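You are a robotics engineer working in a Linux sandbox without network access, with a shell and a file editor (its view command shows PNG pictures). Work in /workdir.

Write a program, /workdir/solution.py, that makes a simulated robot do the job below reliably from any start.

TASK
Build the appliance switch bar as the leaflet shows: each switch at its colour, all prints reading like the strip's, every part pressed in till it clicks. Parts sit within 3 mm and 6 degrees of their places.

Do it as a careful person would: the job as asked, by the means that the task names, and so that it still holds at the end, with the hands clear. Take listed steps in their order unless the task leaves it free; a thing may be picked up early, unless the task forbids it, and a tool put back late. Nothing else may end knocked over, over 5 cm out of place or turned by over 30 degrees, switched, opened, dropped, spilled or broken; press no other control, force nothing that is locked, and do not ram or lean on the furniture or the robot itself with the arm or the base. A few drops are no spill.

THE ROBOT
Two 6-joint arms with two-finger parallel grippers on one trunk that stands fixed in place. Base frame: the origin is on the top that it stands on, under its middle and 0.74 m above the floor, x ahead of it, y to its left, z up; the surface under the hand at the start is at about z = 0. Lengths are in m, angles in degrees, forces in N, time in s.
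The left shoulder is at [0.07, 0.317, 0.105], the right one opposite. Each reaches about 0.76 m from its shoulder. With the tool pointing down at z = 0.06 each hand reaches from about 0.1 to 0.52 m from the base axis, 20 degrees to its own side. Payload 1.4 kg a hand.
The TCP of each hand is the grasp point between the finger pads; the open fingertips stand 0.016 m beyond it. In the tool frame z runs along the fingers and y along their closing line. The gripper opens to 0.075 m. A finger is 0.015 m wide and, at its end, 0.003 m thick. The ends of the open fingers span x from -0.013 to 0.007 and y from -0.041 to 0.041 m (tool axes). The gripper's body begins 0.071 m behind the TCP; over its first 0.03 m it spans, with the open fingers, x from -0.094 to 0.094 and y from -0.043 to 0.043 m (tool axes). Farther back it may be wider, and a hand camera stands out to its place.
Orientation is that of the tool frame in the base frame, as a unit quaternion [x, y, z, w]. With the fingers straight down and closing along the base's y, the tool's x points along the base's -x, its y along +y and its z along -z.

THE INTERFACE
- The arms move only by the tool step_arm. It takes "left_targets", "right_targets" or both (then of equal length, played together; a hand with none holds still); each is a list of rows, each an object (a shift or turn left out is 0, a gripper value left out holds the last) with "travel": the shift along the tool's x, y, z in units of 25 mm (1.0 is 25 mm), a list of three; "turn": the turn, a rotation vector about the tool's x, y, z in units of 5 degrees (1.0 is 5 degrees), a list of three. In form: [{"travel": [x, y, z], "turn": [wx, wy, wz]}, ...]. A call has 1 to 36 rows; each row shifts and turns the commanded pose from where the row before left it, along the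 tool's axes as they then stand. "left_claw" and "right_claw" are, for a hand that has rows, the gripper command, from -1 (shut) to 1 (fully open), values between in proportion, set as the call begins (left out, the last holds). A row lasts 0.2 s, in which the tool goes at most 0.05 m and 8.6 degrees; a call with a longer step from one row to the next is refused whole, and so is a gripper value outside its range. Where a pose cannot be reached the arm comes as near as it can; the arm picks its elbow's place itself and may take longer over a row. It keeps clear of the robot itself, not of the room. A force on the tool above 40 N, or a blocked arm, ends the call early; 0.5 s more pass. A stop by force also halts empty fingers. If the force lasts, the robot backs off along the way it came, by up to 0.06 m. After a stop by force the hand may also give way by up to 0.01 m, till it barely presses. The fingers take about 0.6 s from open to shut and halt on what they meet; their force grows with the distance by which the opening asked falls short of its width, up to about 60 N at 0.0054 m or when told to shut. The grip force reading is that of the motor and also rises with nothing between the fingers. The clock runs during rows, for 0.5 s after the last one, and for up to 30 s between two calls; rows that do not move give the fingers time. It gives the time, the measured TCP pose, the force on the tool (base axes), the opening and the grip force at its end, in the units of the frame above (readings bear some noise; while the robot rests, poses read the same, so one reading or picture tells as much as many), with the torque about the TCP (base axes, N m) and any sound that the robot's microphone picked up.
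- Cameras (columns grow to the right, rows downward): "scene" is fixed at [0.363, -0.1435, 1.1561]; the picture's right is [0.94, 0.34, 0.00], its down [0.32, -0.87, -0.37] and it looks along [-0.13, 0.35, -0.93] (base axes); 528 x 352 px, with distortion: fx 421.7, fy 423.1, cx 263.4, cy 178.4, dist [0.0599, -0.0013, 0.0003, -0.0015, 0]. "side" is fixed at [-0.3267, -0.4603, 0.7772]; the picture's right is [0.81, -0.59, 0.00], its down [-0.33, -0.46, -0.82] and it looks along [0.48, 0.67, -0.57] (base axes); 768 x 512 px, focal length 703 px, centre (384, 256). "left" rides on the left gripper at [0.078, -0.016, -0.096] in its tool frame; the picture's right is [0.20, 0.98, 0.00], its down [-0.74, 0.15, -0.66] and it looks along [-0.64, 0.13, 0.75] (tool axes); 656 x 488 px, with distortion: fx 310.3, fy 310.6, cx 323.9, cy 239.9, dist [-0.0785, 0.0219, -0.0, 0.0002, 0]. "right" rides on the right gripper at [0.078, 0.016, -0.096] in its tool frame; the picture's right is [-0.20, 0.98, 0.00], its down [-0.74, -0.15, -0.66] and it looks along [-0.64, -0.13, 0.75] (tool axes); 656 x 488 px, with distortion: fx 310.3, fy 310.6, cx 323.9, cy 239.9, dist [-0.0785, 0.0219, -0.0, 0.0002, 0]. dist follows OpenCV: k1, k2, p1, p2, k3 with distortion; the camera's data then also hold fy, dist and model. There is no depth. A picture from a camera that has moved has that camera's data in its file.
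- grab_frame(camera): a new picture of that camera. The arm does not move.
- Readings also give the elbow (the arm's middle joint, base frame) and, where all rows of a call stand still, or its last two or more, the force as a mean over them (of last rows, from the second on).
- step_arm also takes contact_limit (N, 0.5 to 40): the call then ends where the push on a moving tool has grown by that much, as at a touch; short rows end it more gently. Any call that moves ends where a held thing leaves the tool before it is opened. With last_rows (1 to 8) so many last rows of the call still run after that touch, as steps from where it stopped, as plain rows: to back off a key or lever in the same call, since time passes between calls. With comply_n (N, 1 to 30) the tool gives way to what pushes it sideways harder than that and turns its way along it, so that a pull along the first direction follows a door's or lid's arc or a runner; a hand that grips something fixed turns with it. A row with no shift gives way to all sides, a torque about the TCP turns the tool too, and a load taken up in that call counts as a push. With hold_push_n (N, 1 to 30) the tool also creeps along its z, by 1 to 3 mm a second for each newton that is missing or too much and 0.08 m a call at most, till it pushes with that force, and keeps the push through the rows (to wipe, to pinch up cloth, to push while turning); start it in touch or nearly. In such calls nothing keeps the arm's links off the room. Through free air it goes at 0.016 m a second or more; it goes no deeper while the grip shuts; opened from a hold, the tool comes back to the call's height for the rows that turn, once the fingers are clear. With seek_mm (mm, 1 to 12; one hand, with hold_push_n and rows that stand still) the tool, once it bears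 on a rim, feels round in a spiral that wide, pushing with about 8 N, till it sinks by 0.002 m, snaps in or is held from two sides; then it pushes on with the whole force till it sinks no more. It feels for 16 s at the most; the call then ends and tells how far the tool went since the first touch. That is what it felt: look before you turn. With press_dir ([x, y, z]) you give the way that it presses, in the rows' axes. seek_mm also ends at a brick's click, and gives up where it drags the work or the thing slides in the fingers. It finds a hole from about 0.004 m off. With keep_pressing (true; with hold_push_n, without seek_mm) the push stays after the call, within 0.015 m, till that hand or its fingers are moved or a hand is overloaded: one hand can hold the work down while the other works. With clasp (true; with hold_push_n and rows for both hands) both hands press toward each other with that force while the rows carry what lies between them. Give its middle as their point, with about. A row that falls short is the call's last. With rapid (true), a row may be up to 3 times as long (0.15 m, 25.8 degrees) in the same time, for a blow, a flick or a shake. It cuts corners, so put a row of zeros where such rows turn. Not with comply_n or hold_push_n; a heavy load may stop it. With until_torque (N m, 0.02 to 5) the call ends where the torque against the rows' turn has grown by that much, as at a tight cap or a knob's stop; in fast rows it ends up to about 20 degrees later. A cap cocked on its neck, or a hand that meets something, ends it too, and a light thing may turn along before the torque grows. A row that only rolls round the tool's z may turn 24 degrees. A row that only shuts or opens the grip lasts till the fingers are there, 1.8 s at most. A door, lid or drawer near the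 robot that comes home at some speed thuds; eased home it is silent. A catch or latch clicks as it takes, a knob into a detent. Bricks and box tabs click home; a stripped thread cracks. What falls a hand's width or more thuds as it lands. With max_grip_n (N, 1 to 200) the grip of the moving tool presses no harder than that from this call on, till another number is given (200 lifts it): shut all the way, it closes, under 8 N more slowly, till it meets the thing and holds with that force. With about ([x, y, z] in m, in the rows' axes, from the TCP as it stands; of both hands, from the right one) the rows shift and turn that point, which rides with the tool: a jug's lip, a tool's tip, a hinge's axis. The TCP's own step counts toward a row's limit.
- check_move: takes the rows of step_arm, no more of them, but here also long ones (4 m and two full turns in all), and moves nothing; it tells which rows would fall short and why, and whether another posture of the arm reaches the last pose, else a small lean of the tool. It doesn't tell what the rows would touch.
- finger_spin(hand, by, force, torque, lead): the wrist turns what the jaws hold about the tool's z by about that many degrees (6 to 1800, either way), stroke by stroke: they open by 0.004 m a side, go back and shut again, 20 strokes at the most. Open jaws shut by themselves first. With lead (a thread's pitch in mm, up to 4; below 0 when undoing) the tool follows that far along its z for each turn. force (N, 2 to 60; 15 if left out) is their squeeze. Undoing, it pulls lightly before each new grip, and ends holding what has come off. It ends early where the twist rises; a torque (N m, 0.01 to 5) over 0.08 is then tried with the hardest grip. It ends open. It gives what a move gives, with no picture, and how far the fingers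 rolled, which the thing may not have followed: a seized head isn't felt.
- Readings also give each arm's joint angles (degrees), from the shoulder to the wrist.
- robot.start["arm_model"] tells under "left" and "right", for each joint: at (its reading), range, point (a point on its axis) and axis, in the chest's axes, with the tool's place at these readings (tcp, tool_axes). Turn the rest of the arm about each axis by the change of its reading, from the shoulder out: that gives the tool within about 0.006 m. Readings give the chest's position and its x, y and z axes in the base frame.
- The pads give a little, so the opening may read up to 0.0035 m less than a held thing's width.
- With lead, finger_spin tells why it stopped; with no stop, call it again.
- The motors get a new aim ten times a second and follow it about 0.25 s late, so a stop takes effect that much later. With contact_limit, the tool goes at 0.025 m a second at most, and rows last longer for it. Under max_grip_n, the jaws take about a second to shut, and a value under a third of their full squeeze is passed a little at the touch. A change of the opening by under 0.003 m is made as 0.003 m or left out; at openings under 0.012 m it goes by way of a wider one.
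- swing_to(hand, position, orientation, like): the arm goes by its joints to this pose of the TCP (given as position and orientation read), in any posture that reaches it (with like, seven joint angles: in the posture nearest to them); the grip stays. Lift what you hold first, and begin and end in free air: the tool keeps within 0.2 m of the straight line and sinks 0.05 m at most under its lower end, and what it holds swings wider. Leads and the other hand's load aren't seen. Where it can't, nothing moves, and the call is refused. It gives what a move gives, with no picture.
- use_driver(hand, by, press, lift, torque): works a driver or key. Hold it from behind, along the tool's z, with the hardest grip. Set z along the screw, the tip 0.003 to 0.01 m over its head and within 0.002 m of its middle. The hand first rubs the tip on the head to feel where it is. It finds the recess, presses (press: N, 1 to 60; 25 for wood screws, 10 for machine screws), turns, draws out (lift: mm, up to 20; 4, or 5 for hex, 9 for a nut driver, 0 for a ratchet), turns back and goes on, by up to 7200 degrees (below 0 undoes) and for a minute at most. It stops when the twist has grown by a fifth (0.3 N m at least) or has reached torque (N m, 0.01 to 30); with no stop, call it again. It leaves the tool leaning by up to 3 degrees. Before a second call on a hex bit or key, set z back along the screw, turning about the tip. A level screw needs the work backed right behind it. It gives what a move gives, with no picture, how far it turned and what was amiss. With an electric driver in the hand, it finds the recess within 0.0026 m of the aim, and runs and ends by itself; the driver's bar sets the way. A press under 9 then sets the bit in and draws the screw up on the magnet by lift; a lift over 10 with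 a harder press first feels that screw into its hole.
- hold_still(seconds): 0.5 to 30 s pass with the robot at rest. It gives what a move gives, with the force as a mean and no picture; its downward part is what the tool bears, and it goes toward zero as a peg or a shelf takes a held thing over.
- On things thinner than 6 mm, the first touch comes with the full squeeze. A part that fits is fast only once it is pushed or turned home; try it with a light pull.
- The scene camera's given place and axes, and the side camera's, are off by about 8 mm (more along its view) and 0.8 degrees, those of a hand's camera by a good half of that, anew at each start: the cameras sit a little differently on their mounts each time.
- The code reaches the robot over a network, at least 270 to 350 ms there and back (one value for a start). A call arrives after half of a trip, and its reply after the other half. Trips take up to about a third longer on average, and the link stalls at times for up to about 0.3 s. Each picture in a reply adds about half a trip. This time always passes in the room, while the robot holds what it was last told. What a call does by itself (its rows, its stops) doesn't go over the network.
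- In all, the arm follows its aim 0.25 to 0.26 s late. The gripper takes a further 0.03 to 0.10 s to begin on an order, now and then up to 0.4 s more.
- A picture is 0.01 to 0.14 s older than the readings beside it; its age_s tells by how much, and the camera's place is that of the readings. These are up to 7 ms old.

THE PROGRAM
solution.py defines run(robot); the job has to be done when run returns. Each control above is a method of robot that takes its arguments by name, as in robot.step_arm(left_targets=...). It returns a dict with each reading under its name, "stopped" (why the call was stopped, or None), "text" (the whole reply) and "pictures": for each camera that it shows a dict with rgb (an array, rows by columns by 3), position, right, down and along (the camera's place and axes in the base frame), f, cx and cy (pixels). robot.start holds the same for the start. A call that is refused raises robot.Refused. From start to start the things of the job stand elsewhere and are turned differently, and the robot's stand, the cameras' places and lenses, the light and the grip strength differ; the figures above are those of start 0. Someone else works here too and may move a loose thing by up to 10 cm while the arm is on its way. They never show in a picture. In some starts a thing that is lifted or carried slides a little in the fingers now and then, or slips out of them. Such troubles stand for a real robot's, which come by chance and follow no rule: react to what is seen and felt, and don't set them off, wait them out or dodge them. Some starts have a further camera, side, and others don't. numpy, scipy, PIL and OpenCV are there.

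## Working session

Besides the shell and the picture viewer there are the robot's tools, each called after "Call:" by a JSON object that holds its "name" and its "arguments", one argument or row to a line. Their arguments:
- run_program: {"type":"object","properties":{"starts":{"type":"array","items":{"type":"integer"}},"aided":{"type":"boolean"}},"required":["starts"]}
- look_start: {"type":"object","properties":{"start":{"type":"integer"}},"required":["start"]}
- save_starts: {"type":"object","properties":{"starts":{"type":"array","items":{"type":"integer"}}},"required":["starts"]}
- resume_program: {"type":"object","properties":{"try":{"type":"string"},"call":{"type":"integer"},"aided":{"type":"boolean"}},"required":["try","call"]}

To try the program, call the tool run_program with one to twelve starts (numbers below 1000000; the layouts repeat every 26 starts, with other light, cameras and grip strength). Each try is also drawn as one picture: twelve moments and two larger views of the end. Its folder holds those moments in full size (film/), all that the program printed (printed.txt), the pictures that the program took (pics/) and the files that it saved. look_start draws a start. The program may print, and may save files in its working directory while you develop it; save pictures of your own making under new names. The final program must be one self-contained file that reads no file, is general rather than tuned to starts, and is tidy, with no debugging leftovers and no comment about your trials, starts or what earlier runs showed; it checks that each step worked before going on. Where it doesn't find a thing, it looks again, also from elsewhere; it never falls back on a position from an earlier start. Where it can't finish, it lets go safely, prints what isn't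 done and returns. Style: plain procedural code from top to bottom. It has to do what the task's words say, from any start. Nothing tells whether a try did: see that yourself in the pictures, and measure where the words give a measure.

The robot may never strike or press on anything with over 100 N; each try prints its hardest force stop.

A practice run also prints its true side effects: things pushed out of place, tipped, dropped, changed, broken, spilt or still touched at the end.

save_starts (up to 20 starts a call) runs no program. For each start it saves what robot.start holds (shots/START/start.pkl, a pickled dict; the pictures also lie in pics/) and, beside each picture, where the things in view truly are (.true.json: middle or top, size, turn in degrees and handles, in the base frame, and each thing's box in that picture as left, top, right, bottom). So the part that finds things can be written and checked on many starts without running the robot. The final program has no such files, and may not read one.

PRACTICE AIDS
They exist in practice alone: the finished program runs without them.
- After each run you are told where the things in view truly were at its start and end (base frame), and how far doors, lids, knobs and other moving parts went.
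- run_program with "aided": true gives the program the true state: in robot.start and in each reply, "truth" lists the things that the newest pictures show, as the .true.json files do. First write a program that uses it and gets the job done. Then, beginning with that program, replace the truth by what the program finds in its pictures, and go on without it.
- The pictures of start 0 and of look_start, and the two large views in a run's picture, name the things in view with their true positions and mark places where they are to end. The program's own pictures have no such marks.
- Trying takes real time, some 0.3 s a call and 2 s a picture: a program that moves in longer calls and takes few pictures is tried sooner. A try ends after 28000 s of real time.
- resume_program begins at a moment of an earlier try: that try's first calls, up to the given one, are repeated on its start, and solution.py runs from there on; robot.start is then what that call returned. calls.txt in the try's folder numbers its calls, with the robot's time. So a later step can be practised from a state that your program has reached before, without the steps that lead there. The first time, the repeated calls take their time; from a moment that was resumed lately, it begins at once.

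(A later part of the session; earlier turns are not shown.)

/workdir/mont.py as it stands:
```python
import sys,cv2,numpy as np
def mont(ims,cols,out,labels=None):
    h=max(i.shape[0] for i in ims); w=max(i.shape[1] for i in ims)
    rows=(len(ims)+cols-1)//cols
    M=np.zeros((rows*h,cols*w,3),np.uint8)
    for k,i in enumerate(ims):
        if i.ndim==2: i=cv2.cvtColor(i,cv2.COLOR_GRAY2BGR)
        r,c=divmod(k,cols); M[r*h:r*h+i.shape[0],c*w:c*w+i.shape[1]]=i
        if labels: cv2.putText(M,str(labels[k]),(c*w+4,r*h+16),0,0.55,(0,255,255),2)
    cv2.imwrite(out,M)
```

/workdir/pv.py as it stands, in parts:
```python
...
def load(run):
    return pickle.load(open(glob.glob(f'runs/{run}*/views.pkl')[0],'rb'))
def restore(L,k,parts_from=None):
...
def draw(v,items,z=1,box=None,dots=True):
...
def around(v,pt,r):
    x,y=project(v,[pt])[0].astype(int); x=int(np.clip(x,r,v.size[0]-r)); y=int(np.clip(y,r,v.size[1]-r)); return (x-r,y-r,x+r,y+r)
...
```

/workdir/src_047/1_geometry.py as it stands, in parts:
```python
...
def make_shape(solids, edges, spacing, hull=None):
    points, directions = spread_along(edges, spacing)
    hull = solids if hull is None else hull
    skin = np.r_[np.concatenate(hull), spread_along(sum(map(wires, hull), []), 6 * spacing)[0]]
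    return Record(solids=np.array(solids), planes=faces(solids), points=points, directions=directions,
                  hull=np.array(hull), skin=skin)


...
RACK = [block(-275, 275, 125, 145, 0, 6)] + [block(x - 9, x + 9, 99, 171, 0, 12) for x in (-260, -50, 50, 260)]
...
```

```bash
cd /workdir; cat src/6_handling.py; cat src/5_planning.py
```

```text
# ---------------------------------------------------------------- picking up and setting down

def is_empty(hand):
    return hand.width < max(hand.grasp.width - 9, 3)


def check_hold(hand, leeway=(0.4, 0.3, 0.4, 0.4, 0.5, 0.4), must_see=True):
    """Looks how the part sits in the fingers, where it may have slid."""
    part, view = hand.held, look(hand)
    if is_empty(hand):
        raise Trouble("the part has left the fingers")
    shape, screens, pads = SHAPES[part.kind], screens_for(view, part), view.tool @ shift(0, 0, 10)
    steady = align(view, shape, part.pose, pads, leeway, screens)
    slid = fit(view, shape, part.pose, pads, (3, 0.8, 3, 1.5, 6, 1.5), screens, 0.72)
    is_telling = part.kind not in FRAMES or not is_edge_on(view, slid.pose)
    result = slid if is_telling and slid.score > steady.score + 0.1 else steady
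    dbg('  hold %.2f %.2f' % (steady.score, slid.score), 'n', result.count, 'w %.1f' % hand.width, untwist(inv(part.pose) @ result.pose))
    if result.score >= (0.2 if part.kind == "grommet" else 0.45):
        part.pose = result.pose
        if part.kind in MODULES:
            read_module(view, part, screens)
        hand.grip = inv(view.tool) @ part.pose
        hand.grip[1, 3] *= part.kind != "grommet"
    elif must_see:
        raise Trouble("the part is not seen in the fingers")
    return view


def look_again(hand, part):
    """A close look before touching a part. Gives the view, or None if what it shows calls for a new plan."""
    before, kind, view = part.pose, part.kind, look(hand)
    there = refit(view, part, 0.35)
    dbg('  refit', there, '%.2f' % part.score, part.kind, untwist(inv(before) @ part.pose))
    if there is not None:
        there = reconsider(view, part, part.score * there) or there
    if there is False:
        forget(part)
    notice(view, part)
    if there is None:
        raise Trouble("the part is out of sight")
    change = untwist(inv(before) @ part.pose)
    return view if there and part.kind == kind and norm(change[:3]) < 7 and norm(change[3:]) < 12 else None


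def pick_up(hand, part, grasp):
    call_on(hand)
    approach(hand, part.pose @ grasp.tool, grasp.opening)
    view = look_again(hand, part)
    if view is None:
        return
    tool = part.pose @ grasp.tool @ view.bias
    glide(hand, tool)
    dbg('  arrive', tool_at(hand, hand.q)[:3, 3] - tool[:3, 3], 'dq', hand.q - hand.aim, 'q', hand.q.round(), 'gap', clearance(hand, hand.q[None], faces(surroundings(hand, part)), hand.width), job.reading[hand.name + '_contact_force'])
    if settle(hand, tool, 1.2) > 3:
        raise Trouble("the fingers did not get round the part")
    set_fingers(hand, 0, max_grip_n=40 if part.kind == "grommet" else 55)
    dbg('  grip', tool_at(hand, hand.q)[:3, 3] - tool[:3, 3], 'w %.1f' % hand.width, 'of', grasp.width, job.reading[hand.name + '_grasp_force'])
    hand.held, hand.grasp, hand.source, hand.tries, part.misses = part, grasp, tool @ inv(view.bias), 0, 0
    hand.grip = inv(tool_at(hand, hand.q) @ inv(view.bias)) @ part.pose
    hand.grip = shift(0, -(hand.grip @ grasp.tool)[1, 3], 0) @ hand.grip
    glide(hand, raised(tool, 18))
    check_hold(hand, (1.2, 0.7, 1.2, 1, 1, 1))


def let_go(hand, width, straight_back=0):
    """Opens the fingers and backs off."""
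    hand.held.pose = tool_at(hand, hand.q) @ hand.grip
    hand.held = None
    set_fingers(hand, width)
    if straight_back:
        glide(hand, tool_at(hand, hand.q) @ shift(0, 0, -straight_back))
    glide(hand, hover_over(tool_at(hand, hand.q)))


def push_over(frame):
    """Pushes a frame that stands on its long edge over, so that its faces change places. Gives the hand that did it."""
    move = 42 * frame.pose[:3, 2] * (1, 1, 0)
    spot = frame.pose[:3, 3] - move / 2 + (0, 0, 15)
    for _, hand, tool in touches(shift(*spot), any_leans(), 0, frame, [move, move / 2])[:1]:
        dbg('PUSH OVER', hand.name, spot, move)
        call_on(hand)
        approach(hand, tool, 0)
        for goal in (tool, shift(*move) @ tool, shift(*move) @ hover_over(tool)):
            glide(hand, goal)
        return hand
    raise Trouble("the frame can't be pushed over")


def set_down(hand, pose):
    part = hand.held
    approach(hand, pose @ inv(hand.grip))
    view = check_hold(hand, must_see=False)
    notice(view)
    if distance(faces(surroundings(hand)), carry(pose, SHAPES[part.kind].skin)).min() < -3:
        raise Trouble("the place is taken")
    pose = min((pose, pose @ turn("z", 180)), key=lambda each: norm(each - part.pose))
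    tool = pose @ inv(hand.grip) @ view.bias
    glide(hand, tool)
    dbg('  down', tool_at(hand, hand.q)[:3, 3] - tool[:3, 3], job.reading[hand.name + '_contact_force'])
    hand.tries += 1
    if settle(hand, tool, 3) > 7 and hand.tries < 5:
        raise Trouble("the part did not get to its place")
    let_go(hand, hand.grasp.opening, 20 * topples(part, pose))
    if topples(part, pose):
        hand = push_over(part) if part.kind in FRAMES else hand
        forget(part)
        set_fingers(hand, 75)
        notice(look(hand))


def put_back(hand):
    """Sets the held part down where it came from, or as far above that as it now needs."""
    planes, points = faces(surroundings(hand)), carry(hand.source, load_points(hand))
    height = max(0, -points[:, 2].min())
    while height < 40 and distance(planes, points + (0, 0, height)).min() < -1.5:
        height += 1
    set_down(hand, raised(hand.source @ hand.grip, height))


def shove(part):
    """Slides a part that the fingers can't get round along the bench, and looks where it has got to."""
    hand, tool, move = choose_shove(part)
    dbg('SHOVE', part.kind, part.pose[:3, 3], hand.name, move)
    call_on(hand)
    approach(hand, tool, 0)
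    before, view = part.pose, look_again(hand, part)
    if view is not None:
        tool = shift(*(part.pose - before)[:2, 3], 0) @ tool @ view.bias
        glide(hand, tool)
        if settle(hand, tool, 1.5) > 4:
            raise Trouble("the fingers did not get behind the part")
        part.pose, part.misses = shift(*move * 40 / norm(move)) @ part.pose, 0
        glide(hand, shift(*move) @ tool, 0.15)
        glide(hand, shift(*0.9 * move) @ hover_over(tool))
        set_fingers(hand, 75)
        look_again(hand, part)


# ---------------------------------------------------------------- fitting

def count_fitted():
    return sum(part.fitted for part in job.parts)


def has_clicked():
    return job.clicks > count_fitted()


def line_up(hand, pose, tip):
    """Brings the held part to a pose, by pictures that show both it and the bar."""
    reach = 120 if hand.held.kind in FRAMES else 0 if hand.held.kind == "grommet" else 19
    for attempt in range(5):
        view = look(hand) if hand.held.kind == "grommet" else check_hold(hand)
        tool = pose @ inv(hand.grip) @ view.bias
        error = untwist(inv(pose @ shift(*tip)) @ hand.held.pose @ shift(*tip))
        dbg('  line', np.round(error, 1).tolist(), view.placed)
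        if abs(error[5]) > 90 and reach:
            raise Trouble("the print runs the other way")
        worst = max(norm(error[:2]), abs(error[2]) / 3, abs(np.radians(error[5])) * reach)
        if attempt == 4 or view.placed and worst < 0.7:
            return
        if norm(error[:3]) > 3 or norm(error[3:5]) > 2:
            glide(hand, tool)
            settle(hand, tool, 0.7)
        else:
            nudge(hand, carry(hand.grip, tip), -pose[:3, :3] @ error[:3] * (1, 1, 0.5), error[5] * (reach > 0))


def push_till_click(hand, most):
    """Pushes down on what the hand touches, harder and harder till one more part has clicked, and eases off."""
    anchor(hand)
    start = tool_at(hand, hand.aim)
    for depth in range(5, 55, 5):
        if has_clicked() or job.reading[hand.name + "_contact_force"][2] > most:
            break
        glide(hand, raised(start, -depth))
        dbg('   push', depth, 'f %.1f' % job.reading[hand.name + "_contact_force"][2], 'moved', tool_at(hand, hand.q)[:3, 3] - start[:3, 3])
    glide(hand, start, 0.15, lead=0)


def feel_for_opening(hand):
    down = -tool_at(hand, hand.q)[2, :3]
    step(hand, [np.eye(4)] * 3, hold_push_n=6, seek_mm=4, press_dir=down.tolist())
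    hand.anchored = False


def lower(hand, seat, depth, feel):
    """Lowers the lined-up part into its seat. Where it stands on a rim it is not forced but lifted again."""
    start, read = tool_at(hand, hand.aim), tool_at(hand, hand.q)
    level = read[2, 3] - (hand.held.pose[2, 3] - seat[2, 3])
    for height in (depth - 10, -1) if depth > 15 else (-1,):
        glide(hand, raised(start, level + height - read[2, 3]), 0.15)
        blocked = level + height + (5.5 if hand.held.kind == "grommet" else 4)
        dbg('   enter', height, 'reached %.1f' % (tool_at(hand, hand.q)[2, 3] - level), (tool_at(hand, hand.q) - read)[:2, 3], job.reading[hand.name + '_contact_force'])
        if feel and tool_at(hand, hand.q)[2, 3] > blocked:
            feel_for_opening(hand)
            dbg('   SEEK reached %.1f' % (tool_at(hand, hand.q)[2, 3] - level), (tool_at(hand, hand.q) - read)[:2, 3], job.reading[hand.name + '_contact_force'])
            start = raised(tool_at(hand, hand.q), start[2, 3] - tool_at(hand, hand.q)[2, 3])
        if tool_at(hand, hand.q)[2, 3] > blocked and not has_clicked():
            dbg('   BLOCKED')
            glide(hand, start)
            return False
    return True


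def insert(hand, seat):
    """Puts the held part into its seat, pushes it and lets go."""
    part = hand.held
    depth = {"grommet": STEM + 2, "grid": 7, "plate": 13}.get(part.kind, BODY)
    approach(hand, seat @ inv(hand.grip))
    hand.tries += 1
    if part.kind == "grommet":
        check_hold(hand, (1, 0.5, 1, 1, 3, 1))
    for attempt in range(3):
        aside = job.random.normal(0, 0.8 if part.kind == "grommet" else 0.3, 2) * (attempt > 0)
        line_up(hand, shift(*aside, depth + 3) @ seat, (0, 0, -depth * (part.kind not in FRAMES)))
        if lower(hand, seat, depth, part.kind in FRAMES or part.kind in MODULES and attempt == 2):
            push_till_click(hand, 19)
            dbg('  FITTED', part.kind, job.clicks, 'of', count_fitted() + 1)
            return let_go(hand, hand.grasp.width + 5)
    raise Trouble("the part did not go in")


def is_in_seat(hand, part, seat):
    view = look(hand)
    result = fit(view, SHAPES[part.kind], seat, seat, (2, 2, 4, 3, 3, 3), screens_for(view, part))
    error = untwist(inv(seat) @ result.pose)
    dbg('  SEATED', part.kind, job.clicks, '%.2f' % result.score, error)
    seen = result.score > (0.3 if part.kind == "grommet" else 0.5)
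    return seen and norm(error[:2]) < 3 and error[2] < 5 and norm(error[3:5]) < 10


def press(part, seat, along):
    """Presses a part that is in its seat with the fingertips, on either side of any opening or rocker."""
    sizes = {"grommet": (CAP, 0), "grid": (GRID_THICK, 41), "plate": (PLATE_THICK, 46)}
    top, width = sizes.get(part.kind, (FLANGE, 30.5))
    spin, tilt = lattice(np.arange(0, 360, 180 if width else 15), (0, -10, 10, -20, 20)).T
    for _, hand, tool in touches(seat @ shift(along, 0, top + 1.5), turn("z", spin) @ turn("y", tilt), width, part)[:1]:
        dbg('PRESS', part.kind, along)
        call_on(hand)
        approach(hand, tool, width)
        tool = tool @ look(hand).bias
        glide(hand, raised(tool, 4))
        settle(hand, raised(tool, 4), 1)
        glide(hand, raised(tool, -1))
        push_till_click(hand, 25)
        rise(hand)


def rise(hand):
    """Gets a hand that is near the work clear of it."""
    tool = tool_at(hand, hand.q)
    if tool[2, 3] < 90:
        goals = [goal for goal in (hover_over(tool), raised(tool, 35)) if slack(joints_for(hand, goal)) > -3]
        if goals:
            glide(hand, goals[0])
        else:
            follow(hand, [hand.q - (0, 7, 0, 0, 0, 0)], 0.5)


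# ---------------------------------------------------------------- planning a part's way to its seat

def grasp_pair(place, tilt, width, cost, pad=(1, 0, 13), play=8):
    """The two grasps that close along the place's y, tilted about it, with the place at this point of the pads."""
    return [Record(tool=place @ turn("y", tilt) @ DOWN @ turn("z", flip) @ inv(shift(*pad)),
                   width=width, opening=min(75, width + 2 * play), cost=cost) for flip in (0, 180)]


def grasps_for(kind):
    """Grasps as poses of the tool in the part's frame; the usual ones cost nothing."""
    grasps = []
    if kind == "grommet":
        for tilt, play in lattice((-16, -8, 0, -25, 12, -35, 24, 35), (7, 4)):
            place = shift(0, 0, 2.6 + 4.5 * abs(np.sin(np.radians(tilt))))
            pad = (1.3 - np.clip(tilt / 8, -2, 2), 0, 16)
            grasps += grasp_pair(place, tilt, 25.5, abs(tilt + 12) // 10 + 7 - play, pad, play)[:1]
        for tilt, play in lattice(np.arange(48, 313, 12), (7, 4)):
            from_below = CAP - 2.4 - 6.5 * abs(np.sin(np.radians(tilt)))
            height, depth = (CAP / 2, 12) if abs(tilt - 180) > 55 else (from_below, 16)
            grasps += grasp_pair(shift(0, 0, height), tilt, 25.5, 11 - play, (1.3, 0, depth), play)[:1]
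        grasps += grasp_pair(shift(0, 0, -1.5), 180, 16, 12, (1.3, 0, 16), 4)[:1]
    elif kind in FRAMES:
        width = np.ptp(SHAPES[kind].skin[:, 1])
        for x, tilt, depth in lattice((0, -30, 30, -60, 60), (0, -12, 12, -24, 24), (9, 14)):
            cost = (x / 15) ** 2 + abs(tilt) // 13 * 2 + depth - 9
            grasps += grasp_pair(shift(x, 0, 4.5), tilt, width, cost, (0, 0, depth))
        for x, side, tilt in lattice((-13, 13, -39, 39, -65, 65), (-1, 1), (0,) if kind == "grid" else (0, -20, 20)):
            rail = shift(x, side * (width / 2 - 4.8), 4.5)
            grasps += grasp_pair(rail, tilt, 9.6, 12 + abs(x) // 20, (-1.5, 0, 13.5), 6)
        inner, outer = SHAPES[kind].solids[-1, :2, 0]
        for end, tilt in lattice((-1, 1), (0, -22, 22, -41, 41, -44, 44)):
            end_bar = shift(end * (inner + outer) / 2, tilt / 10, 5 + abs(tilt) / 14) @ turn("z", 90)
            pair = grasp_pair(end_bar, tilt, outer - inner, 14, (1.3, 0, 13), 6)
            grasps += [grasp for grasp in pair if grasp.tool[2, 0] < 0.5]
    else:
        flange, across, deep = shift(0, 0, FLANGE / 2), turn("z", 90), shift(0, 0, -4.8) @ turn("x", 90)
        grasps += grasp_pair(flange, 0, 38, 0, (-1, 0, 13)) + grasp_pair(flange @ across, 0, 24.8, 12, (-1, 0, 13))
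        grasps += grasp_pair(shift(0, 0, -10), 180, 32.9, 3)
        for side in (-1, 1):
            grasps += grasp_pair(flange, 20 * side, 38, 6, (-1, 0, 13))
            for tilt in (126, 135, 144):
                grasps += grasp_pair(shift(2 * side, 0, -13), tilt * side, 32.9, 3)
            for tilt in (36, 42, 48, 57, 66, 75, 84.4, 94, 103, 112, 122, 132):
                grasps += grasp_pair(flange @ shift(3.5 * side, 0, 0), tilt * side, 38, 0 if tilt in (42, 84.4) else 1)
                grasps += grasp_pair(flange @ shift(6 * side, 0, 0), tilt * side, 38, 8, play=4)
            for tilt in (42, 54, 66, 78, 90, 102, 114, 126, 138):
                grasps += grasp_pair(deep @ shift(3 * side, 0, 0), tilt * side, 34.8, 12, play=5)
                grasps += grasp_pair(flange @ across @ shift(10 * side, 0, 0), tilt * side, 24.8, 3)
            grasps += grasp_pair(flange @ shift(10.5 * side, 0, 0), 84.4 * side, 38, 9, play=5)
    return grasps


def hold_costs(hand, tools, opening, planes, lean, least=1, shut_to=None):
    """How awkward it is to take or let go of a part with the tool at these poses; endless where it can't be done."""
    costs = np.full(len(tools), np.inf)
    left = np.flatnonzero(hand.usable & (tools[:, 2, 2] < -np.cos(np.radians(lean))))
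    if len(left):
        q, above = joints_for(hand, np.array([tools[left], hover_over(tools[left])]))
        spare = np.minimum(slack(q), slack(above) + 1)
        left, q, above, spare = (values[spare > 1.5] for values in (left, q, above, spare))
    if len(left):
        gap = np.minimum(clearance(hand, q, planes, opening), clearance(hand, above, planes, opening) - 2)
        if shut_to:
            gap[clearance(hand, q, planes, shut_to) < -0.3] = -np.inf
        askew = np.maximum(opening * np.abs(tools[left, 2, 1]) - 6, 0)
        strain = np.abs(q[:, 4]) / 60 + np.maximum(q[:, 2] - 128, 0) / 4 + askew
        costs[left] = np.where(gap > least, 14 / np.maximum(gap, 1) + 8 / spare + strain, np.inf)
    return costs + 3 * (hand.name == "right")


def placing_costs(hand, plan, grasp, planes, least=1):
    tools = plan.poses @ grasp.tool
    return np.r_[hold_costs(hand, tools[plan.is_seat], grasp.width + 5, planes, plan.lean, least),
                 hold_costs(hand, tools[~plan.is_seat], grasp.opening, planes, 56, least)]


def topples(part, poses):
    """Whether the part is set down in these poses only to fall, or be pushed, on to another face."""
    return poses[..., 2, 2] < 0.3 if part.kind in FRAMES else np.isclose(poses[..., 2, 2], TOPPLING[2, 2])


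def ways_to_set_down(part):
    """The right way up, and the ways of resting or toppling that lead there from how the part lies now."""
    if part.kind in FRAMES:
        on_edge = [shift(0, 25 * side, SHAPES[part.kind].skin[:, 1].max()) @ turn("x", 90 * side) for side in (-1, 1)]
        return [np.eye(4), *on_edge] if part.upside_down else [np.eye(4)]
    if part.kind in MODULES:
        rests = [rest @ turn("z", angle) for rest in MODULE_RESTS for angle in (0, 180)]
        now = max(rests, key=lambda rest: rest[2, :3] @ part.pose[2, :3])
        if now[2, 2] < -0.9:
            return [UPRIGHT, now, TOPPLING, TOPPLING @ turn("z", 180)]
        return [UPRIGHT] if now[2, 2] > 0.9 else [UPRIGHT, now]
    standing, tipped, on_edge, upside_down = GROMMET_RESTS
    halfway = (tipped, raised(on_edge @ turn("y", 5), 2.7)) if part.pose[2, 2] < 0.5 else ()
    rests = [standing] + [rest @ turn("z", angle) for rest in halfway for angle in (0, 180)]
    return rests + [upside_down] if part.pose[2, 2] < -0.5 else rests


def resting_places(part, seat):
    """Poses on free bench, near the part and its seat, in which it can be set down for a new grasp."""
    hand, is_frame, effort = job.hands["left"], part.kind in FRAMES, min(part.failures, 4)
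    planes = faces([*surroundings(hand, part), *arm_solids(hand, hand.q)[:5]])
    spots = lattice(np.arange(BENCH[0] + 70, BENCH[1] - 60, 20), np.arange(BENCH[2] + 70, BENCH[3] - 10, 20), [10])
    turns = turn("z", np.arange(-85, 86, 10) if is_frame else np.arange(0, 360, 20))
    spines = spots[:, None, None] + carry(turns, lattice(np.arange(-120, 121, 40) if is_frame else [0], [0], [0]))
    rooms = (distance(planes, spines.reshape(-1, 3)).reshape(spines.shape[:3]) * is_over_bench(spines, 10)).min(2)
    free = rooms > 45 - 3 * effort
    detour = 0.6 * norm(spots - seat[:3, 3], axis=1) + 0.4 * norm(spots - part.pose[:3, 3], axis=1)
    merit = 2.5 * np.minimum(rooms.max(1), 90) + 60 * is_over_bench(spots, 130) - detour
    chosen = []
    for k in np.argsort(-merit):
        is_apart = all(norm(spots[k] - spots[other]) > (45 if is_frame else 65) for other in chosen)
        if free[k].any() and is_apart and len(chosen) < 9 + 3 * effort + 30 * part.upside_down:
            chosen.append(k)
    return [shift(*spots[k, :2], 0) @ turns[free[k]] @ rest for k in chosen for rest in ways_to_set_down(part)]


def make_plan(part, seat):
    """The poses that the part can be brought to, with the cost of getting from each to the seat."""
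    seats = seat @ turn("z", np.arange(0, 360, 90 if part.kind == "grommet" else 360))[:0 if part.upside_down else None]
    poses = np.concatenate([seats, *resting_places(part, seat)])
    plan = Record(poses=poses, is_seat=np.arange(len(poses)) < len(seats), lean=12 if part.kind in MODULES else 28,
                  planes={name: faces(surroundings(hand, part)) for name, hand in job.hands.items()})
    dearest = 4 * (part.failures + (part.pose[2, 2] < (0.9 if part.kind == "grommet" else -0.9)))
    dearest += 14 * part.upside_down + 5 * (part.kind in FRAMES)
    costs = np.array([placing_costs(hand, plan, grasp, plan.planes[hand.name]) + grasp.cost / 2
                      for hand in job.hands.values() for grasp in grasps_for(part.kind) if grasp.cost <= dearest])
    detour = (norm(poses[:, :3, 3] - seat[:3, 3], axis=1) + norm(poses[:, :3, 3] - part.pose[:3, 3], axis=1)) / 150
    plan.to_go = np.select([plan.is_seat, topples(part, poses)], [0, 100 + detour], np.inf)
    for _ in range(4):
        onward = (costs + plan.to_go).min(1, keepdims=True)
        plan.to_go = np.minimum(plan.to_go, (costs + onward).min(0) + detour + 12)
    return plan


def like_poses(part):
    """The poses that can't be told from the part's own, out of the bench if it seems sunk into that."""
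    sunk = max(0, -carry(part.pose, SHAPES[part.kind].points)[:, 2].min())
    return raised(part.pose, sunk) @ turn("z", np.arange(0, 360, 15 if part.kind == "grommet" else 360))


def choose_grasp(part, plan):
    """The best hand and grasp for the part as it lies, if there is one. After failures, chance has a say."""
    poses, options = like_poses(part), []
    for hand in job.hands.values():
        for grasp in grasps_for(part.kind):
            costs = hold_costs(hand, poses @ grasp.tool, grasp.opening, plan.planes[hand.name], 56, 1, grasp.width)
            costs += grasp.cost + part.failures * job.random.uniform(0, 4, len(poses))
            options.append((costs.min(), hand, grasp, poses[costs.argmin()]))
    least, best = np.inf, (None, None)
    for cost, hand, grasp, pose in sorted(options, key=lambda option: option[0]):
        if cost + (0 if abs(grasp.tool[2, 2]) > 0.85 else plan.to_go[~plan.is_seat].min()) < least:
            cost += (placing_costs(hand, plan, grasp, plan.planes[hand.name]) + plan.to_go).min()
            if cost < least:
                least, best, part.pose = cost, (hand, grasp), pose
    return best


def choose_place(hand, plan, may_fit):
    """The index of the best of the plan's poses for the part as it is held, if it can be brought to any."""
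    as_held = Record(tool=inv(hand.grip), width=hand.grasp.width, opening=hand.grasp.opening)
    costs = placing_costs(hand, plan, as_held, faces(surroundings(hand)), -0.7) + np.minimum(plan.to_go, 500)
    costs += norm(joints_for(hand, plan.poses @ as_held.tool) - hand.q, axis=1) / 100
    costs[plan.is_seat] += 0 if may_fit else np.inf
    return costs.argmin() if np.isfinite(costs.min()) else None


def touches(spot, turns, width, but=None, moves=()):
    """Ways to set the fingertips on a spot and then move them, as (cost, hand, pose of the tool), the best first."""
    ways = []
    for hand in job.hands.values():
        tools = spot @ turns @ DOWN @ shift(-1.3, 0, -16)
        planes = faces(surroundings(hand, None if moves else but))
        costs = hold_costs(hand, tools, width, planes, 56) + 30 * (1 + tools[:, 2, 2])
        for move in moves:
            tools, costs = tools[np.isfinite(costs)], costs[np.isfinite(costs)]
            costs += hold_costs(hand, shift(*move) @ tools, width, faces(surroundings(hand, but)), 56)
        ways += [(cost, hand, tool) for cost, tool in zip(costs, tools) if np.isfinite(cost)]
    return sorted(ways, key=lambda way: way[0])


def any_leans():
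    towards, lean, spin = job.random.uniform(0, (360, 55, 360), (900, 3)).T
    return turn("z", towards) @ turn("y", lean) @ turn("z", spin)


def choose_shove(part):
    """A hand, a pose of its shut fingers behind the part and a move that pushes that to where it is easier to take."""
    skin = carry(part.pose, SHAPES[part.kind].skin)
    middle = (skin.min(0) + skin.max(0)) / 2
    planes = {name: faces(surroundings(hand, part)) for name, hand in job.hands.items()}
    left = job.hands["left"]
    near = faces([*surroundings(left, part), *arm_solids(left, left.q)[:5]])
    headings = turn("z", np.arange(0, 360, 20) + job.random.uniform(0, 20))[:, :3, 0]
    room = np.array([[distance(near, skin + heading * far).min() for far in (0, 9, 22, 45)] for heading in headings])
    free = (room.min(1) > np.minimum(room[:, 0] - 1, 4)) & is_over_bench(middle + 45 * headings, 45)
    ends = (shift(*45 * headings.T)[:, None] @ like_poses(part)).reshape(-1, 4, 4)
    costs = np.min([hold_costs(hand, ends @ grasp.tool, grasp.opening, planes[hand.name], 56) + grasp.cost
                    for hand in job.hands.values() for grasp in grasps_for(part.kind)], 0)
    costs = costs.reshape(len(headings), -1).min(1)
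    for heading in headings[free][np.argsort((np.minimum(costs, 40) - np.minimum(room[:, -1], 90) / 3)[free])]:
        for gap in (9, 20):
            spot, move = middle + (((skin - middle) @ heading).min() - gap) * heading, (gap + 40) * heading
            ways = touches(shift(*spot[:2], skin[:, 2].min() + 8), any_leans(), 0, part, [move, move / 2])
            if ways and ways[0][0] < 45:
                return *ways[0][1:], move
    raise Trouble("the part can't be got at")
```

```bash
cd /workdir; ls runs | tail -15; cat fn.sh; . ./fn.sh; f 047_start116 70 128 "REPLY|line|push|enter" 200 | head -170
```

```text
046_start102
046_start103
046_start104
047_start105
047_start106
047_start107
047_start108
047_start109
047_start110
047_start111
047_start112
047_start113
047_start114
047_start115
047_start116
f () 
{ 
    awk -v a=$2 -v b=$3 '{ if (match($0,/ v[0-9]+\]/)) { v=substr($0,RSTART+2,RLENGTH-3)+0; if (v>=a && v<=b) print } }' runs/$1/dev.txt | grep -vE "${4:-look|   part}" | cut -c1-${5:-120}
}
[320 627s v70] look left at [-329.2 -135.1   43. ] q [ 77.  27.  89.  66.   0. -28.] doubt [0.9 1.  1.  0.4 0.4 0.3] bias [-0.  0. -0. -0.  0.  0.]
[320 627s v70]   hold 0.82 0.83 n 138 w 37.0 [ 0.1 -0.1  0.3 -0.1 -0.1 -0. ]
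[320 627s v70] PLACE blue [-260.   -80.    12.3] [1.  0.  0.1] False 98.70364442057058
[323 631s v71] look left at [-260.2  -87.3   73. ] q [ 69.   7. 109.  66.  -1. -98.] doubt [0.9 1.  1.  0.4 0.4 0.3] bias [ 0.  0.  0.  0. -0.  0.]
[323 631s v71]   hold 0.93 0.92 n 138 w 37.0 [-0.   0.  -0.   0.   0.2 -0. ]
[324 635s v71]   down [ 1.5 -1.  -0.9] [-1.1, -1.0, 0.0]
[326 640s v71] PICK blue at [-258.4  -81.    12.5] left cost 0 from [ 0.7 -0.   0.7] x [-0.7  0.   0.7]
[329 648s v72] look left at [-261.9 -109.5   65.2] q [ 81.   7. 114.  63.  42.  94.] placed bias [-0.5 -0.3  0.4  0.   0.   0. ]
[329 648s v72]   refit True 0.69 blue [ 0.   1.4 -1.2  1.3 -1.1 -0.6]
[331 653s v72]   arrive [-0.2 -2.1  0.1] dq [ 0.1  0.2 -0.4  0.8 -0.5  0.3] q [ 78.   9. 121.  49.  43.  89.] gap [9.5] [0.2, 0.5, 0.2]
[334 658s v72]   grip [-0.3  0.5  0.4] w 37.0 of 38 49.8
[336 660s v73] look left at [-261.5  -92.1   44.4] q [ 78.   7. 119.  52.  44.  89.] placed bias [-0.7 -0.1 -0.  -0.2  0.3  0.1]
[336 660s v73]   hold 0.77 0.96 n 125 w 37.0 [-0.1  0.1 -0.4 -0.4  3.2 -0.1]
[336 660s v73] PLACE blue [-260.   -80.    22.2] [0. 0. 1.] False 1000
[339 669s v74] look left at [-261.6 -107.9   75.6] q [ 92.  13. 116.  62.  37. -73.] placed bias [-0.4 -0.4 -0.3 -0.   0.  -0.1]
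[339 669s v74]   hold 0.88 0.87 n 125 w 37.0 [-0.  -0.1  0.1  0.  -0.1  0. ]
[341 674s v74]   down [ 1.6 -1.8 -0.9] [0.3, -1.7, 0.1]
[343 679s v74] PICK blue at [-258.8  -82.3   22.3] left cost 0 from [-0. -0.  1.] x [1. 0. 0.]
[346 686s v75] look left at [-258.   -83.4   85.8] q [ 54.  12. 100.  70.  -0.  65.] placed bias [-0.   0.2 -0.3  0.  -0.1  0.1]
[346 686s v75]   refit True 0.84 blue [ 0.8 -0.2 -0.7 -0.1  0.5  0.5]
[347 691s v75]   arrive [ 0.8 -1.  -0.1] dq [ 0.1 -0.2  0.3  0.   0.1  0.3] q [ 54.  14. 108.  60.   0.  66.] gap [23.8] [-0.5, -1.5, -1.1]
[349 695s v75]   grip [-0.2  0.4  0.6] w 37.0 of 38 49.8
[351 697s v76] look left at [-259.1  -83.8   58.9] q [ 54.  13. 105.  64.   0.  66.] placed bias [ 0.6  0.6  0.1  0.   0.  -0. ]
[351 697s v76]   hold 0.82 0.86 n 164 w 37.0 [-0.1  0.1 -1.   0.   0.2 -0.2]
[351 697s v76] PLACE blue [-39.    0.   56.7] [0. 0. 1.] True 1000
[353 700s v76] TROUBLE the arm was stopped: stopped in row 7 (left hand): the held thing left the tool; the commanded pose is now the measured one
[356 702s v77] look left at [-144.    24.6  164.2] q [ 28.  -7. 104.  62.   2.  32.] placed bias [ 0.5 -0.5 -0.2  0.1 -0.   0.1]
[356 702s v77] PICK module at [-389.3   58.9   12.4] left cost 1 from [ 1.  -0.  -0.2] x [-0.2  0.  -1. ]
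[361 711s v78] look left at [-384.5   62.    74.6] q [ 52.  50.  44.  77. -15. -52.] doubt [1.  1.  1.1 0.4 0.4 0.3] bias [ 0.  0. -0. -0. -0. -0.]
[361 711s v78]   refit True 0.80 module [-1.2 -1.6  0.5 -0.1  0.3  0.2]
[362 717s v78]   arrive [-0.4  0.4  0.5] dq [ 0.   0.3 -0.7  0.5  0.1  0.1] q [ 53.  50.  54.  67. -15. -51.] gap [10.6] [-0.5, 0.0, -0.6]
[363 718s v78]   grip [-0.4  0.2  0.4] w 37.0 of 38 49.9
[365 721s v79] look left at [-391.1   57.6   45.2] q [ 53.  50.  50.  71. -15. -51.] doubt [1.  1.  1.1 0.4 0.4 0.3] bias [ 0.  0. -0. -0.  0. -0.]
[365 721s v79]   hold 0.94 0.90 n 122 w 37.0 [-0.4 -0.3  1.   0.1  0.6  0.3]
[365 721s v79] PLACE module [-260.   -20.    12.3] [1.  0.  0.1] False 0
[368 724s v80] look left at [-257.4  -15.9   71.3] q [ 49.  18.  94.  73. -17. -99.] doubt [0.9 0.9 0.9 0.3 0.4 0.3] bias [-0. -0.  0.  0.  0.  0.]
[368 724s v80]   hold 0.87 0.88 n 136 w 37.0 [-0.  -0.2  0.1 -0.1 -0.   0. ]
[370 730s v80]   down [ 1.3 -0.1 -0.5] [-1.5, -1.7, -1.6]
[372 734s v80] PICK module at [-258.7  -20.2   12.4] left cost 0 from [ 0.7 -0.   0.7] x [-0.7  0.   0.7]
[375 742s v81] look left at [-272.1  -46.2   67. ] q [ 70.  20.  97.  74.  41. 106.] placed bias [ 0.  -0.5 -0.2 -0.  -0.1 -0.1]
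[375 742s v81]   refit True 0.71 fuse [ 0.6 -0.3 -2.3  0.4 -0.8 -0.4]
[379 747s v82] look left at [-261.6  -38.6  150.3] q [47. 13. 84. 85.  0. 94.] placed bias [-0.3  0.2  0.  -0.1  0.1  0.2]
[382 751s v83] look left at [-310.4  -75.4  176.9] q [ 46.  15.  84.  83. -25.  93.] doubt [1.  0.9 1.  0.3 0.4 0.3] bias [ 0.  0.  0.  0.  0. -0.]
[385 757s v84] look left at [-291.2 -179.1  147.7] q [73. 12. 85. 84. -0. 60.] placed bias [ 0.4  0.2 -0.2 -0.1 -0.  -0.1]
[388 762s v85] look left at [-274.8 -275.2  148.8] q [ 90.   0.  98.  83.  -0. 107.] placed bias [ 0.1  0.1 -0.  -0.1  0.  -0.1]
[391 770s v86] look left at [ -90.4 -189.8   78.8] q [ 93.  -8. 131.  81.  11. -22.] placed bias [-0.2 -0.1  0.1  0.1  0.   0.1]
[394 777s v87] look left at [ 13.4 -97.3  86.3] q [ -6.  -8. 125.  79.  -1.  11.] placed bias [ 0.7 -0.5 -0.1 -0.   0.   0.2]
[398 782s v88] look left at [  2.3 -18.5 178.6] q [  2. -12. 103.  80.   1.   4.] placed bias [-0.1  0.1  0.2 -0.1  0.1 -0.1]
[401 787s v89] look left at [161.8 -67.8 154.9] q [-49.  -3. 101.  85.   2.  44.] placed bias [ 0.3  0.8 -0.4 -0.   0.1 -0. ]
[404 792s v90] look left at [  92.7 -155.4  146.1] q [-45. -36. 123.  83.  -2. -12.] placed bias [ 0.2 -0.3 -0.1 -0.2  0.2 -0.1]
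[407 796s v91] look left at [ 146.1 -171.    76.9] q [-69.   7. 117.  83.  -1.   8.] placed bias [-0.1 -0.4 -0.3  0.   0.   0.1]
[410 804s v92] look left at [ 330.4 -167.1  174.5] q [ -59.    1.  100.   75.   26. -103.] doubt [0.9 0.9 1.  0.3 0.4 0.3] bias [-0. -0. -0. -0.  0. -0.]
[413 811s v93] look left at [ 323.6 -141.1  179.3] q [-73.  12.  78.  80.   2.   4.] doubt [1.  0.9 1.  0.3 0.3 0.3] bias [-0.  0.  0.  0. -0. -0.]
[416 815s v94] look left at [339.2  70.8 166. ] q [-49.  30.  57.  73. -12. -29.] doubt [1.  0.9 1.1 0.3 0.4 0.3] bias [-0. -0. -0. -0.  0. -0.]
[419 819s v95] look left at [ 94.4 100.1 178.1] q [-13.  16.  73.  82.  -5. -25.] placed bias [-0.4  0.6 -0.2 -0.1 -0.   0. ]
[419 819s v95]   FALLEN blue (array([  7.1, -24.5,  76.5]), array([ 0.9,  0.1, -0.4]), np.float64(0.7569444444444444))
[419 819s v95] PICK blue at [  7.1 -24.5  76.5] left cost 1 from [ 1.  -0.  -0.2] x [0.2 0.  1. ]
[423 854s v96] look left at [ 11.9 -37.2 135.6] q [ -4. -17. 116.  72.  -5.  -3.] placed bias [-0.2  0.5  0.1 -0.2 -0.1 -0.2]
[423 854s v96]   refit False 0.76 blue [ 0. -0. -0. -0.  0.  0.]
[427 862s v97] look left at [ 21.9 -64.4 166.5] q [ -3. -22. 112.  82.  -6. -30.] placed bias [-0.3  0.4 -0.1 -0.   0.  -0.1]
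[430 866s v98] look left at [ 36.7  -7.1 187.7] q [-7. -9. 98. 82. -1. -4.] placed bias [-0.  -0.8  0.3 -0.   0.1  0. ]
[433 872s v99] look left at [157.7 -90.4 150.6] q [-57. -13. 110.  85.   1.  80.] doubt [0.9 0.9 0.9 0.3 0.3 0.3] bias [ 0. -0.  0. -0.  0. -0.]
[436 876s v100] look left at [110.7 -95.8 146.6] q [-60. -31. 125.  85. -10. 107.] placed bias [ 1.1 -0.3  0.4  0.1 -0.2 -0.1]
[439 880s v101] look left at [ 148.  -231.8  136.9] q [-77. -38. 127.  79.  22.  57.] doubt [0.9 0.9 0.9 0.3 0.4 0.3] bias [ 0.  0. -0.  0. -0. -0.]
[442 889s v102] look left at [ 345.8 -161.4  175.3] q [ -60.    4.   96.   75.   25. -104.] doubt [0.9 0.9 1.  0.3 0.4 0.3] bias [ 0. -0.  0.  0.  0.  0.]
[445 896s v103] look left at [ 374.3 -104.   145.5] q [-70.  25.  69.  76.   3.   7.] doubt [1.  0.9 1.  0.3 0.4 0.3] bias [ 0.  0.  0. -0.  0. -0.]
[448 900s v104] look left at [284.2  83.1 164.4] q [-43.  22.  70.  68. -10. -23.] doubt [0.9 0.9 1.  0.3 0.4 0.3] bias [ 0.  0.  0.  0. -0. -0.]
[451 906s v105] look left at [-129.9  113.1  181.8] q [22. 24. 62. 84. -1. -5.] doubt [0.9 0.9 1.  0.3 0.3 0.3] bias [ 0.  0.  0. -0. -0. -0.]
[451 906s v105] PICK blue at [-293.2  110.5   12.4] left cost 8 from [ 1.  -0.   0.3] x [-0.3  0.   1. ]
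[455 912s v106] look left at [-287.9  102.6   79.2] q [41. 43. 55. 74.  2. 12.] doubt [0.9 0.9 1.  0.3 0.4 0.3] bias [ 0.  0.  0.  0.  0. -0.]
[455 912s v106]   refit False 0.53 blue [-0.  0.  0.  0.  0. -0.]
[459 923s v107] look left at [-303.3   29.6  173.3] q [ 65.  22.  74.  81.  25. -99.] placed bias [ 0.8 -0.4 -0.2 -0.1 -0.2  0.1]
[462 930s v108] look left at [-302.    11.3  165. ] q [ 50.  16.  78.  65. -10. -21.] doubt [0.9 0.9 1.  0.3 0.4 0.3] bias [ 0. -0.  0.  0.  0.  0.]
[465 936s v109] look left at [-201.9  -82.9  149.5] q [ 63.  -1.  99.  83.   0. -70.] doubt [0.9 0.9 0.9 0.3 0.4 0.3] bias [-0.  0.  0. -0. -0. -0.]
[468 941s v110] look left at [-198.9  -68.3  175.8] q [  74.  -14.  113.   76.   24. -105.] placed bias [ 0.1  0.1 -0.1  0.1  0.  -0.1]
[471 946s v111] look left at [-204.  -254.9  149.1] q [104.  -7. 105.  83.   0. -44.] doubt [0.9 0.9 0.9 0.3 0.4 0.3] bias [ 0.  0.  0.  0. -0. -0.]
[474 950s v112] look left at [-339.6 -208.3  165. ] q [ 84.   4.  91.  62.  -9. -17.] doubt [0.9 0.9 1.  0.3 0.4 0.3] bias [ 0. -0.  0. -0.  0.  0.]
[477 958s v113] look left at [ -59.8 -124.3  146.5] q [ 30. -32. 121.  84.   8.  46.] placed bias [-0.1 -0.3 -0.  -0.  -0.1  0.1]
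[480 962s v114] look left at [ 13.  -95.4  86.8] q [ -6.  -8. 124.  79.  -1.  11.] placed bias [ 0.6 -0.3 -0.3 -0.1  0.   0.1]
[483 967s v115] look left at [ 99.2 -92.9 164.3] q [-34. -23. 112.  85.  11.  58.] placed bias [-0.3  0.5 -0.5  0.2  0.1 -0.1]
[486 972s v116] look left at [222.4  21.  153.6] q [-46.  11.  86.  85.   1. 106.] placed bias [-0.1  0.  -0.6  0.  -0.   0. ]
[489 981s v117] look left at [319.6   1.7 172.4] q [ -37.   12.   89.   72.   25. -112.] placed bias [-0.  -0.  -0.1  0.1 -0.1 -0. ]
[493 987s v118] look left at [238.2  81.5 165. ] q [-38.  16.  78.  68. -14. -34.] doubt [0.9 0.9 1.  0.3 0.3 0.3] bias [-0.  0.  0.  0. -0. -0.]
[496 991s v119] look left at [ 189.8 -112.6  135.1] q [-30.  -1. 111.  85.  23. -55.] placed bias [ 0.5  0.2 -0.5 -0.1  0.1 -0.1]
[499 997s v120] look left at [-53.  111.5 179. ] q [10. 18. 71. 82.  3. 13.] doubt [0.9 0.9 0.9 0.3 0.3 0.3] bias [ 0.  0.  0. -0.  0.  0.]
[499 997s v120] PICK blue at [-295.5  111.8   12.6] left cost 8 from [ 1.  -0.   0.3] x [-0.3  0.   1. ]
[503 1004s v121] look left at [-289.8  104.5   79.4] q [41. 44. 53. 75.  1. 12.] doubt [0.9 0.9 1.  0.3 0.4 0.3] bias [ 0. -0. -0.  0. -0. -0.]
[503 1004s v121]   refit False 0.54 blue [ 0.  0.  0.  0. -0.  0.]
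[507 1015s v122] look left at [-302.2   29.3  173.4] q [ 65.  22.  74.  81.  25. -99.] placed bias [ 0.8 -0.3 -0.1 -0.  -0.2  0.1]
[510 1020s v123] look left at [-377.9    0.8  147.1] q [  68.   33.   59.   84.   11. -110.] placed bias [ 0.3 -0.4  0.1 -0.1  0.  -0.1]
[510 1020s v123] PICK blue at [-269.7  112.3   12.5] left cost 0 from [ 0.7 -0.   0.7] x [-0.7  0.   0.7]
[514 1030s v124] look left at [-253.    86.6   68.8] q [ 40.   7. 118.  15.   4.   7.] doubt [1.  0.9 1.  0.3 0.4 0.3] bias [ 0.  0.  0.  0. -0. -0.]
[514 1030s v124]   refit False 0.81 blue [-0.  0.  0.  0.  0.  0.]
[518 1039s v125] look left at [-274.1   14.6  176.5] q [ 65.  14.  84.  79.  25. -98.] placed bias [ 0.2 -0.1 -0.6  0.2 -0.  -0.1]
[521 1045s v126] look left at [-391.6  -97.6  137.7] q [ 86.  28.  73.  78.  25. -92.] placed bias [-0.1 -0.   0.3  0.1 -0.1 -0.1]
[524 1049s v127] look left at [-411.1 -217.6  135.8] q [103.  29.  72.  79.  25. -90.] doubt [1.  0.9 1.  0.3 0.3 0.3] bias [ 0.  0.  0. -0. -0.  0.]
[527 1055s v128] look left at [-401.1 -147.9  162.9] q [ 74.  28.  60.  81. -22. -56.] doubt [0.9 0.9 1.  0.3 0.4 0.3] bias [ 0. -0. -0.  0. -0.  0.]
```

```bash
cd /workdir; ls runs/047_start116; cat runs/047_start116/printed.txt | tail -20; export OMP_NUM_THREADS=1; cat > y1.py <<'E'
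from pv import *
L=load('047_start116')
ims=[]
for k in (77,106,121,124):
    v=restore(L,k)
    rack=make_shape(RACK,sum(map(wires,RACK),[]),3)
    ims.append(draw(v,[(rack,np.eye(4))],3,around(v,(-278,113,18),90)))
mont(ims,2,'v/a.png',(77,106,121,124))
keep={k:L[k] for k in (77,105,106,107,108,120,121,122,123,124,95,96)}
pickle.dump(keep,open('k116.pkl','wb'))
E
python y1.py
```

```text
calls.txt
dev.txt
film
film.png
pics
printed.txt
solution.py
views.pkl
Not done, as no blue could be fitted: switches, fuses, face plate.
```

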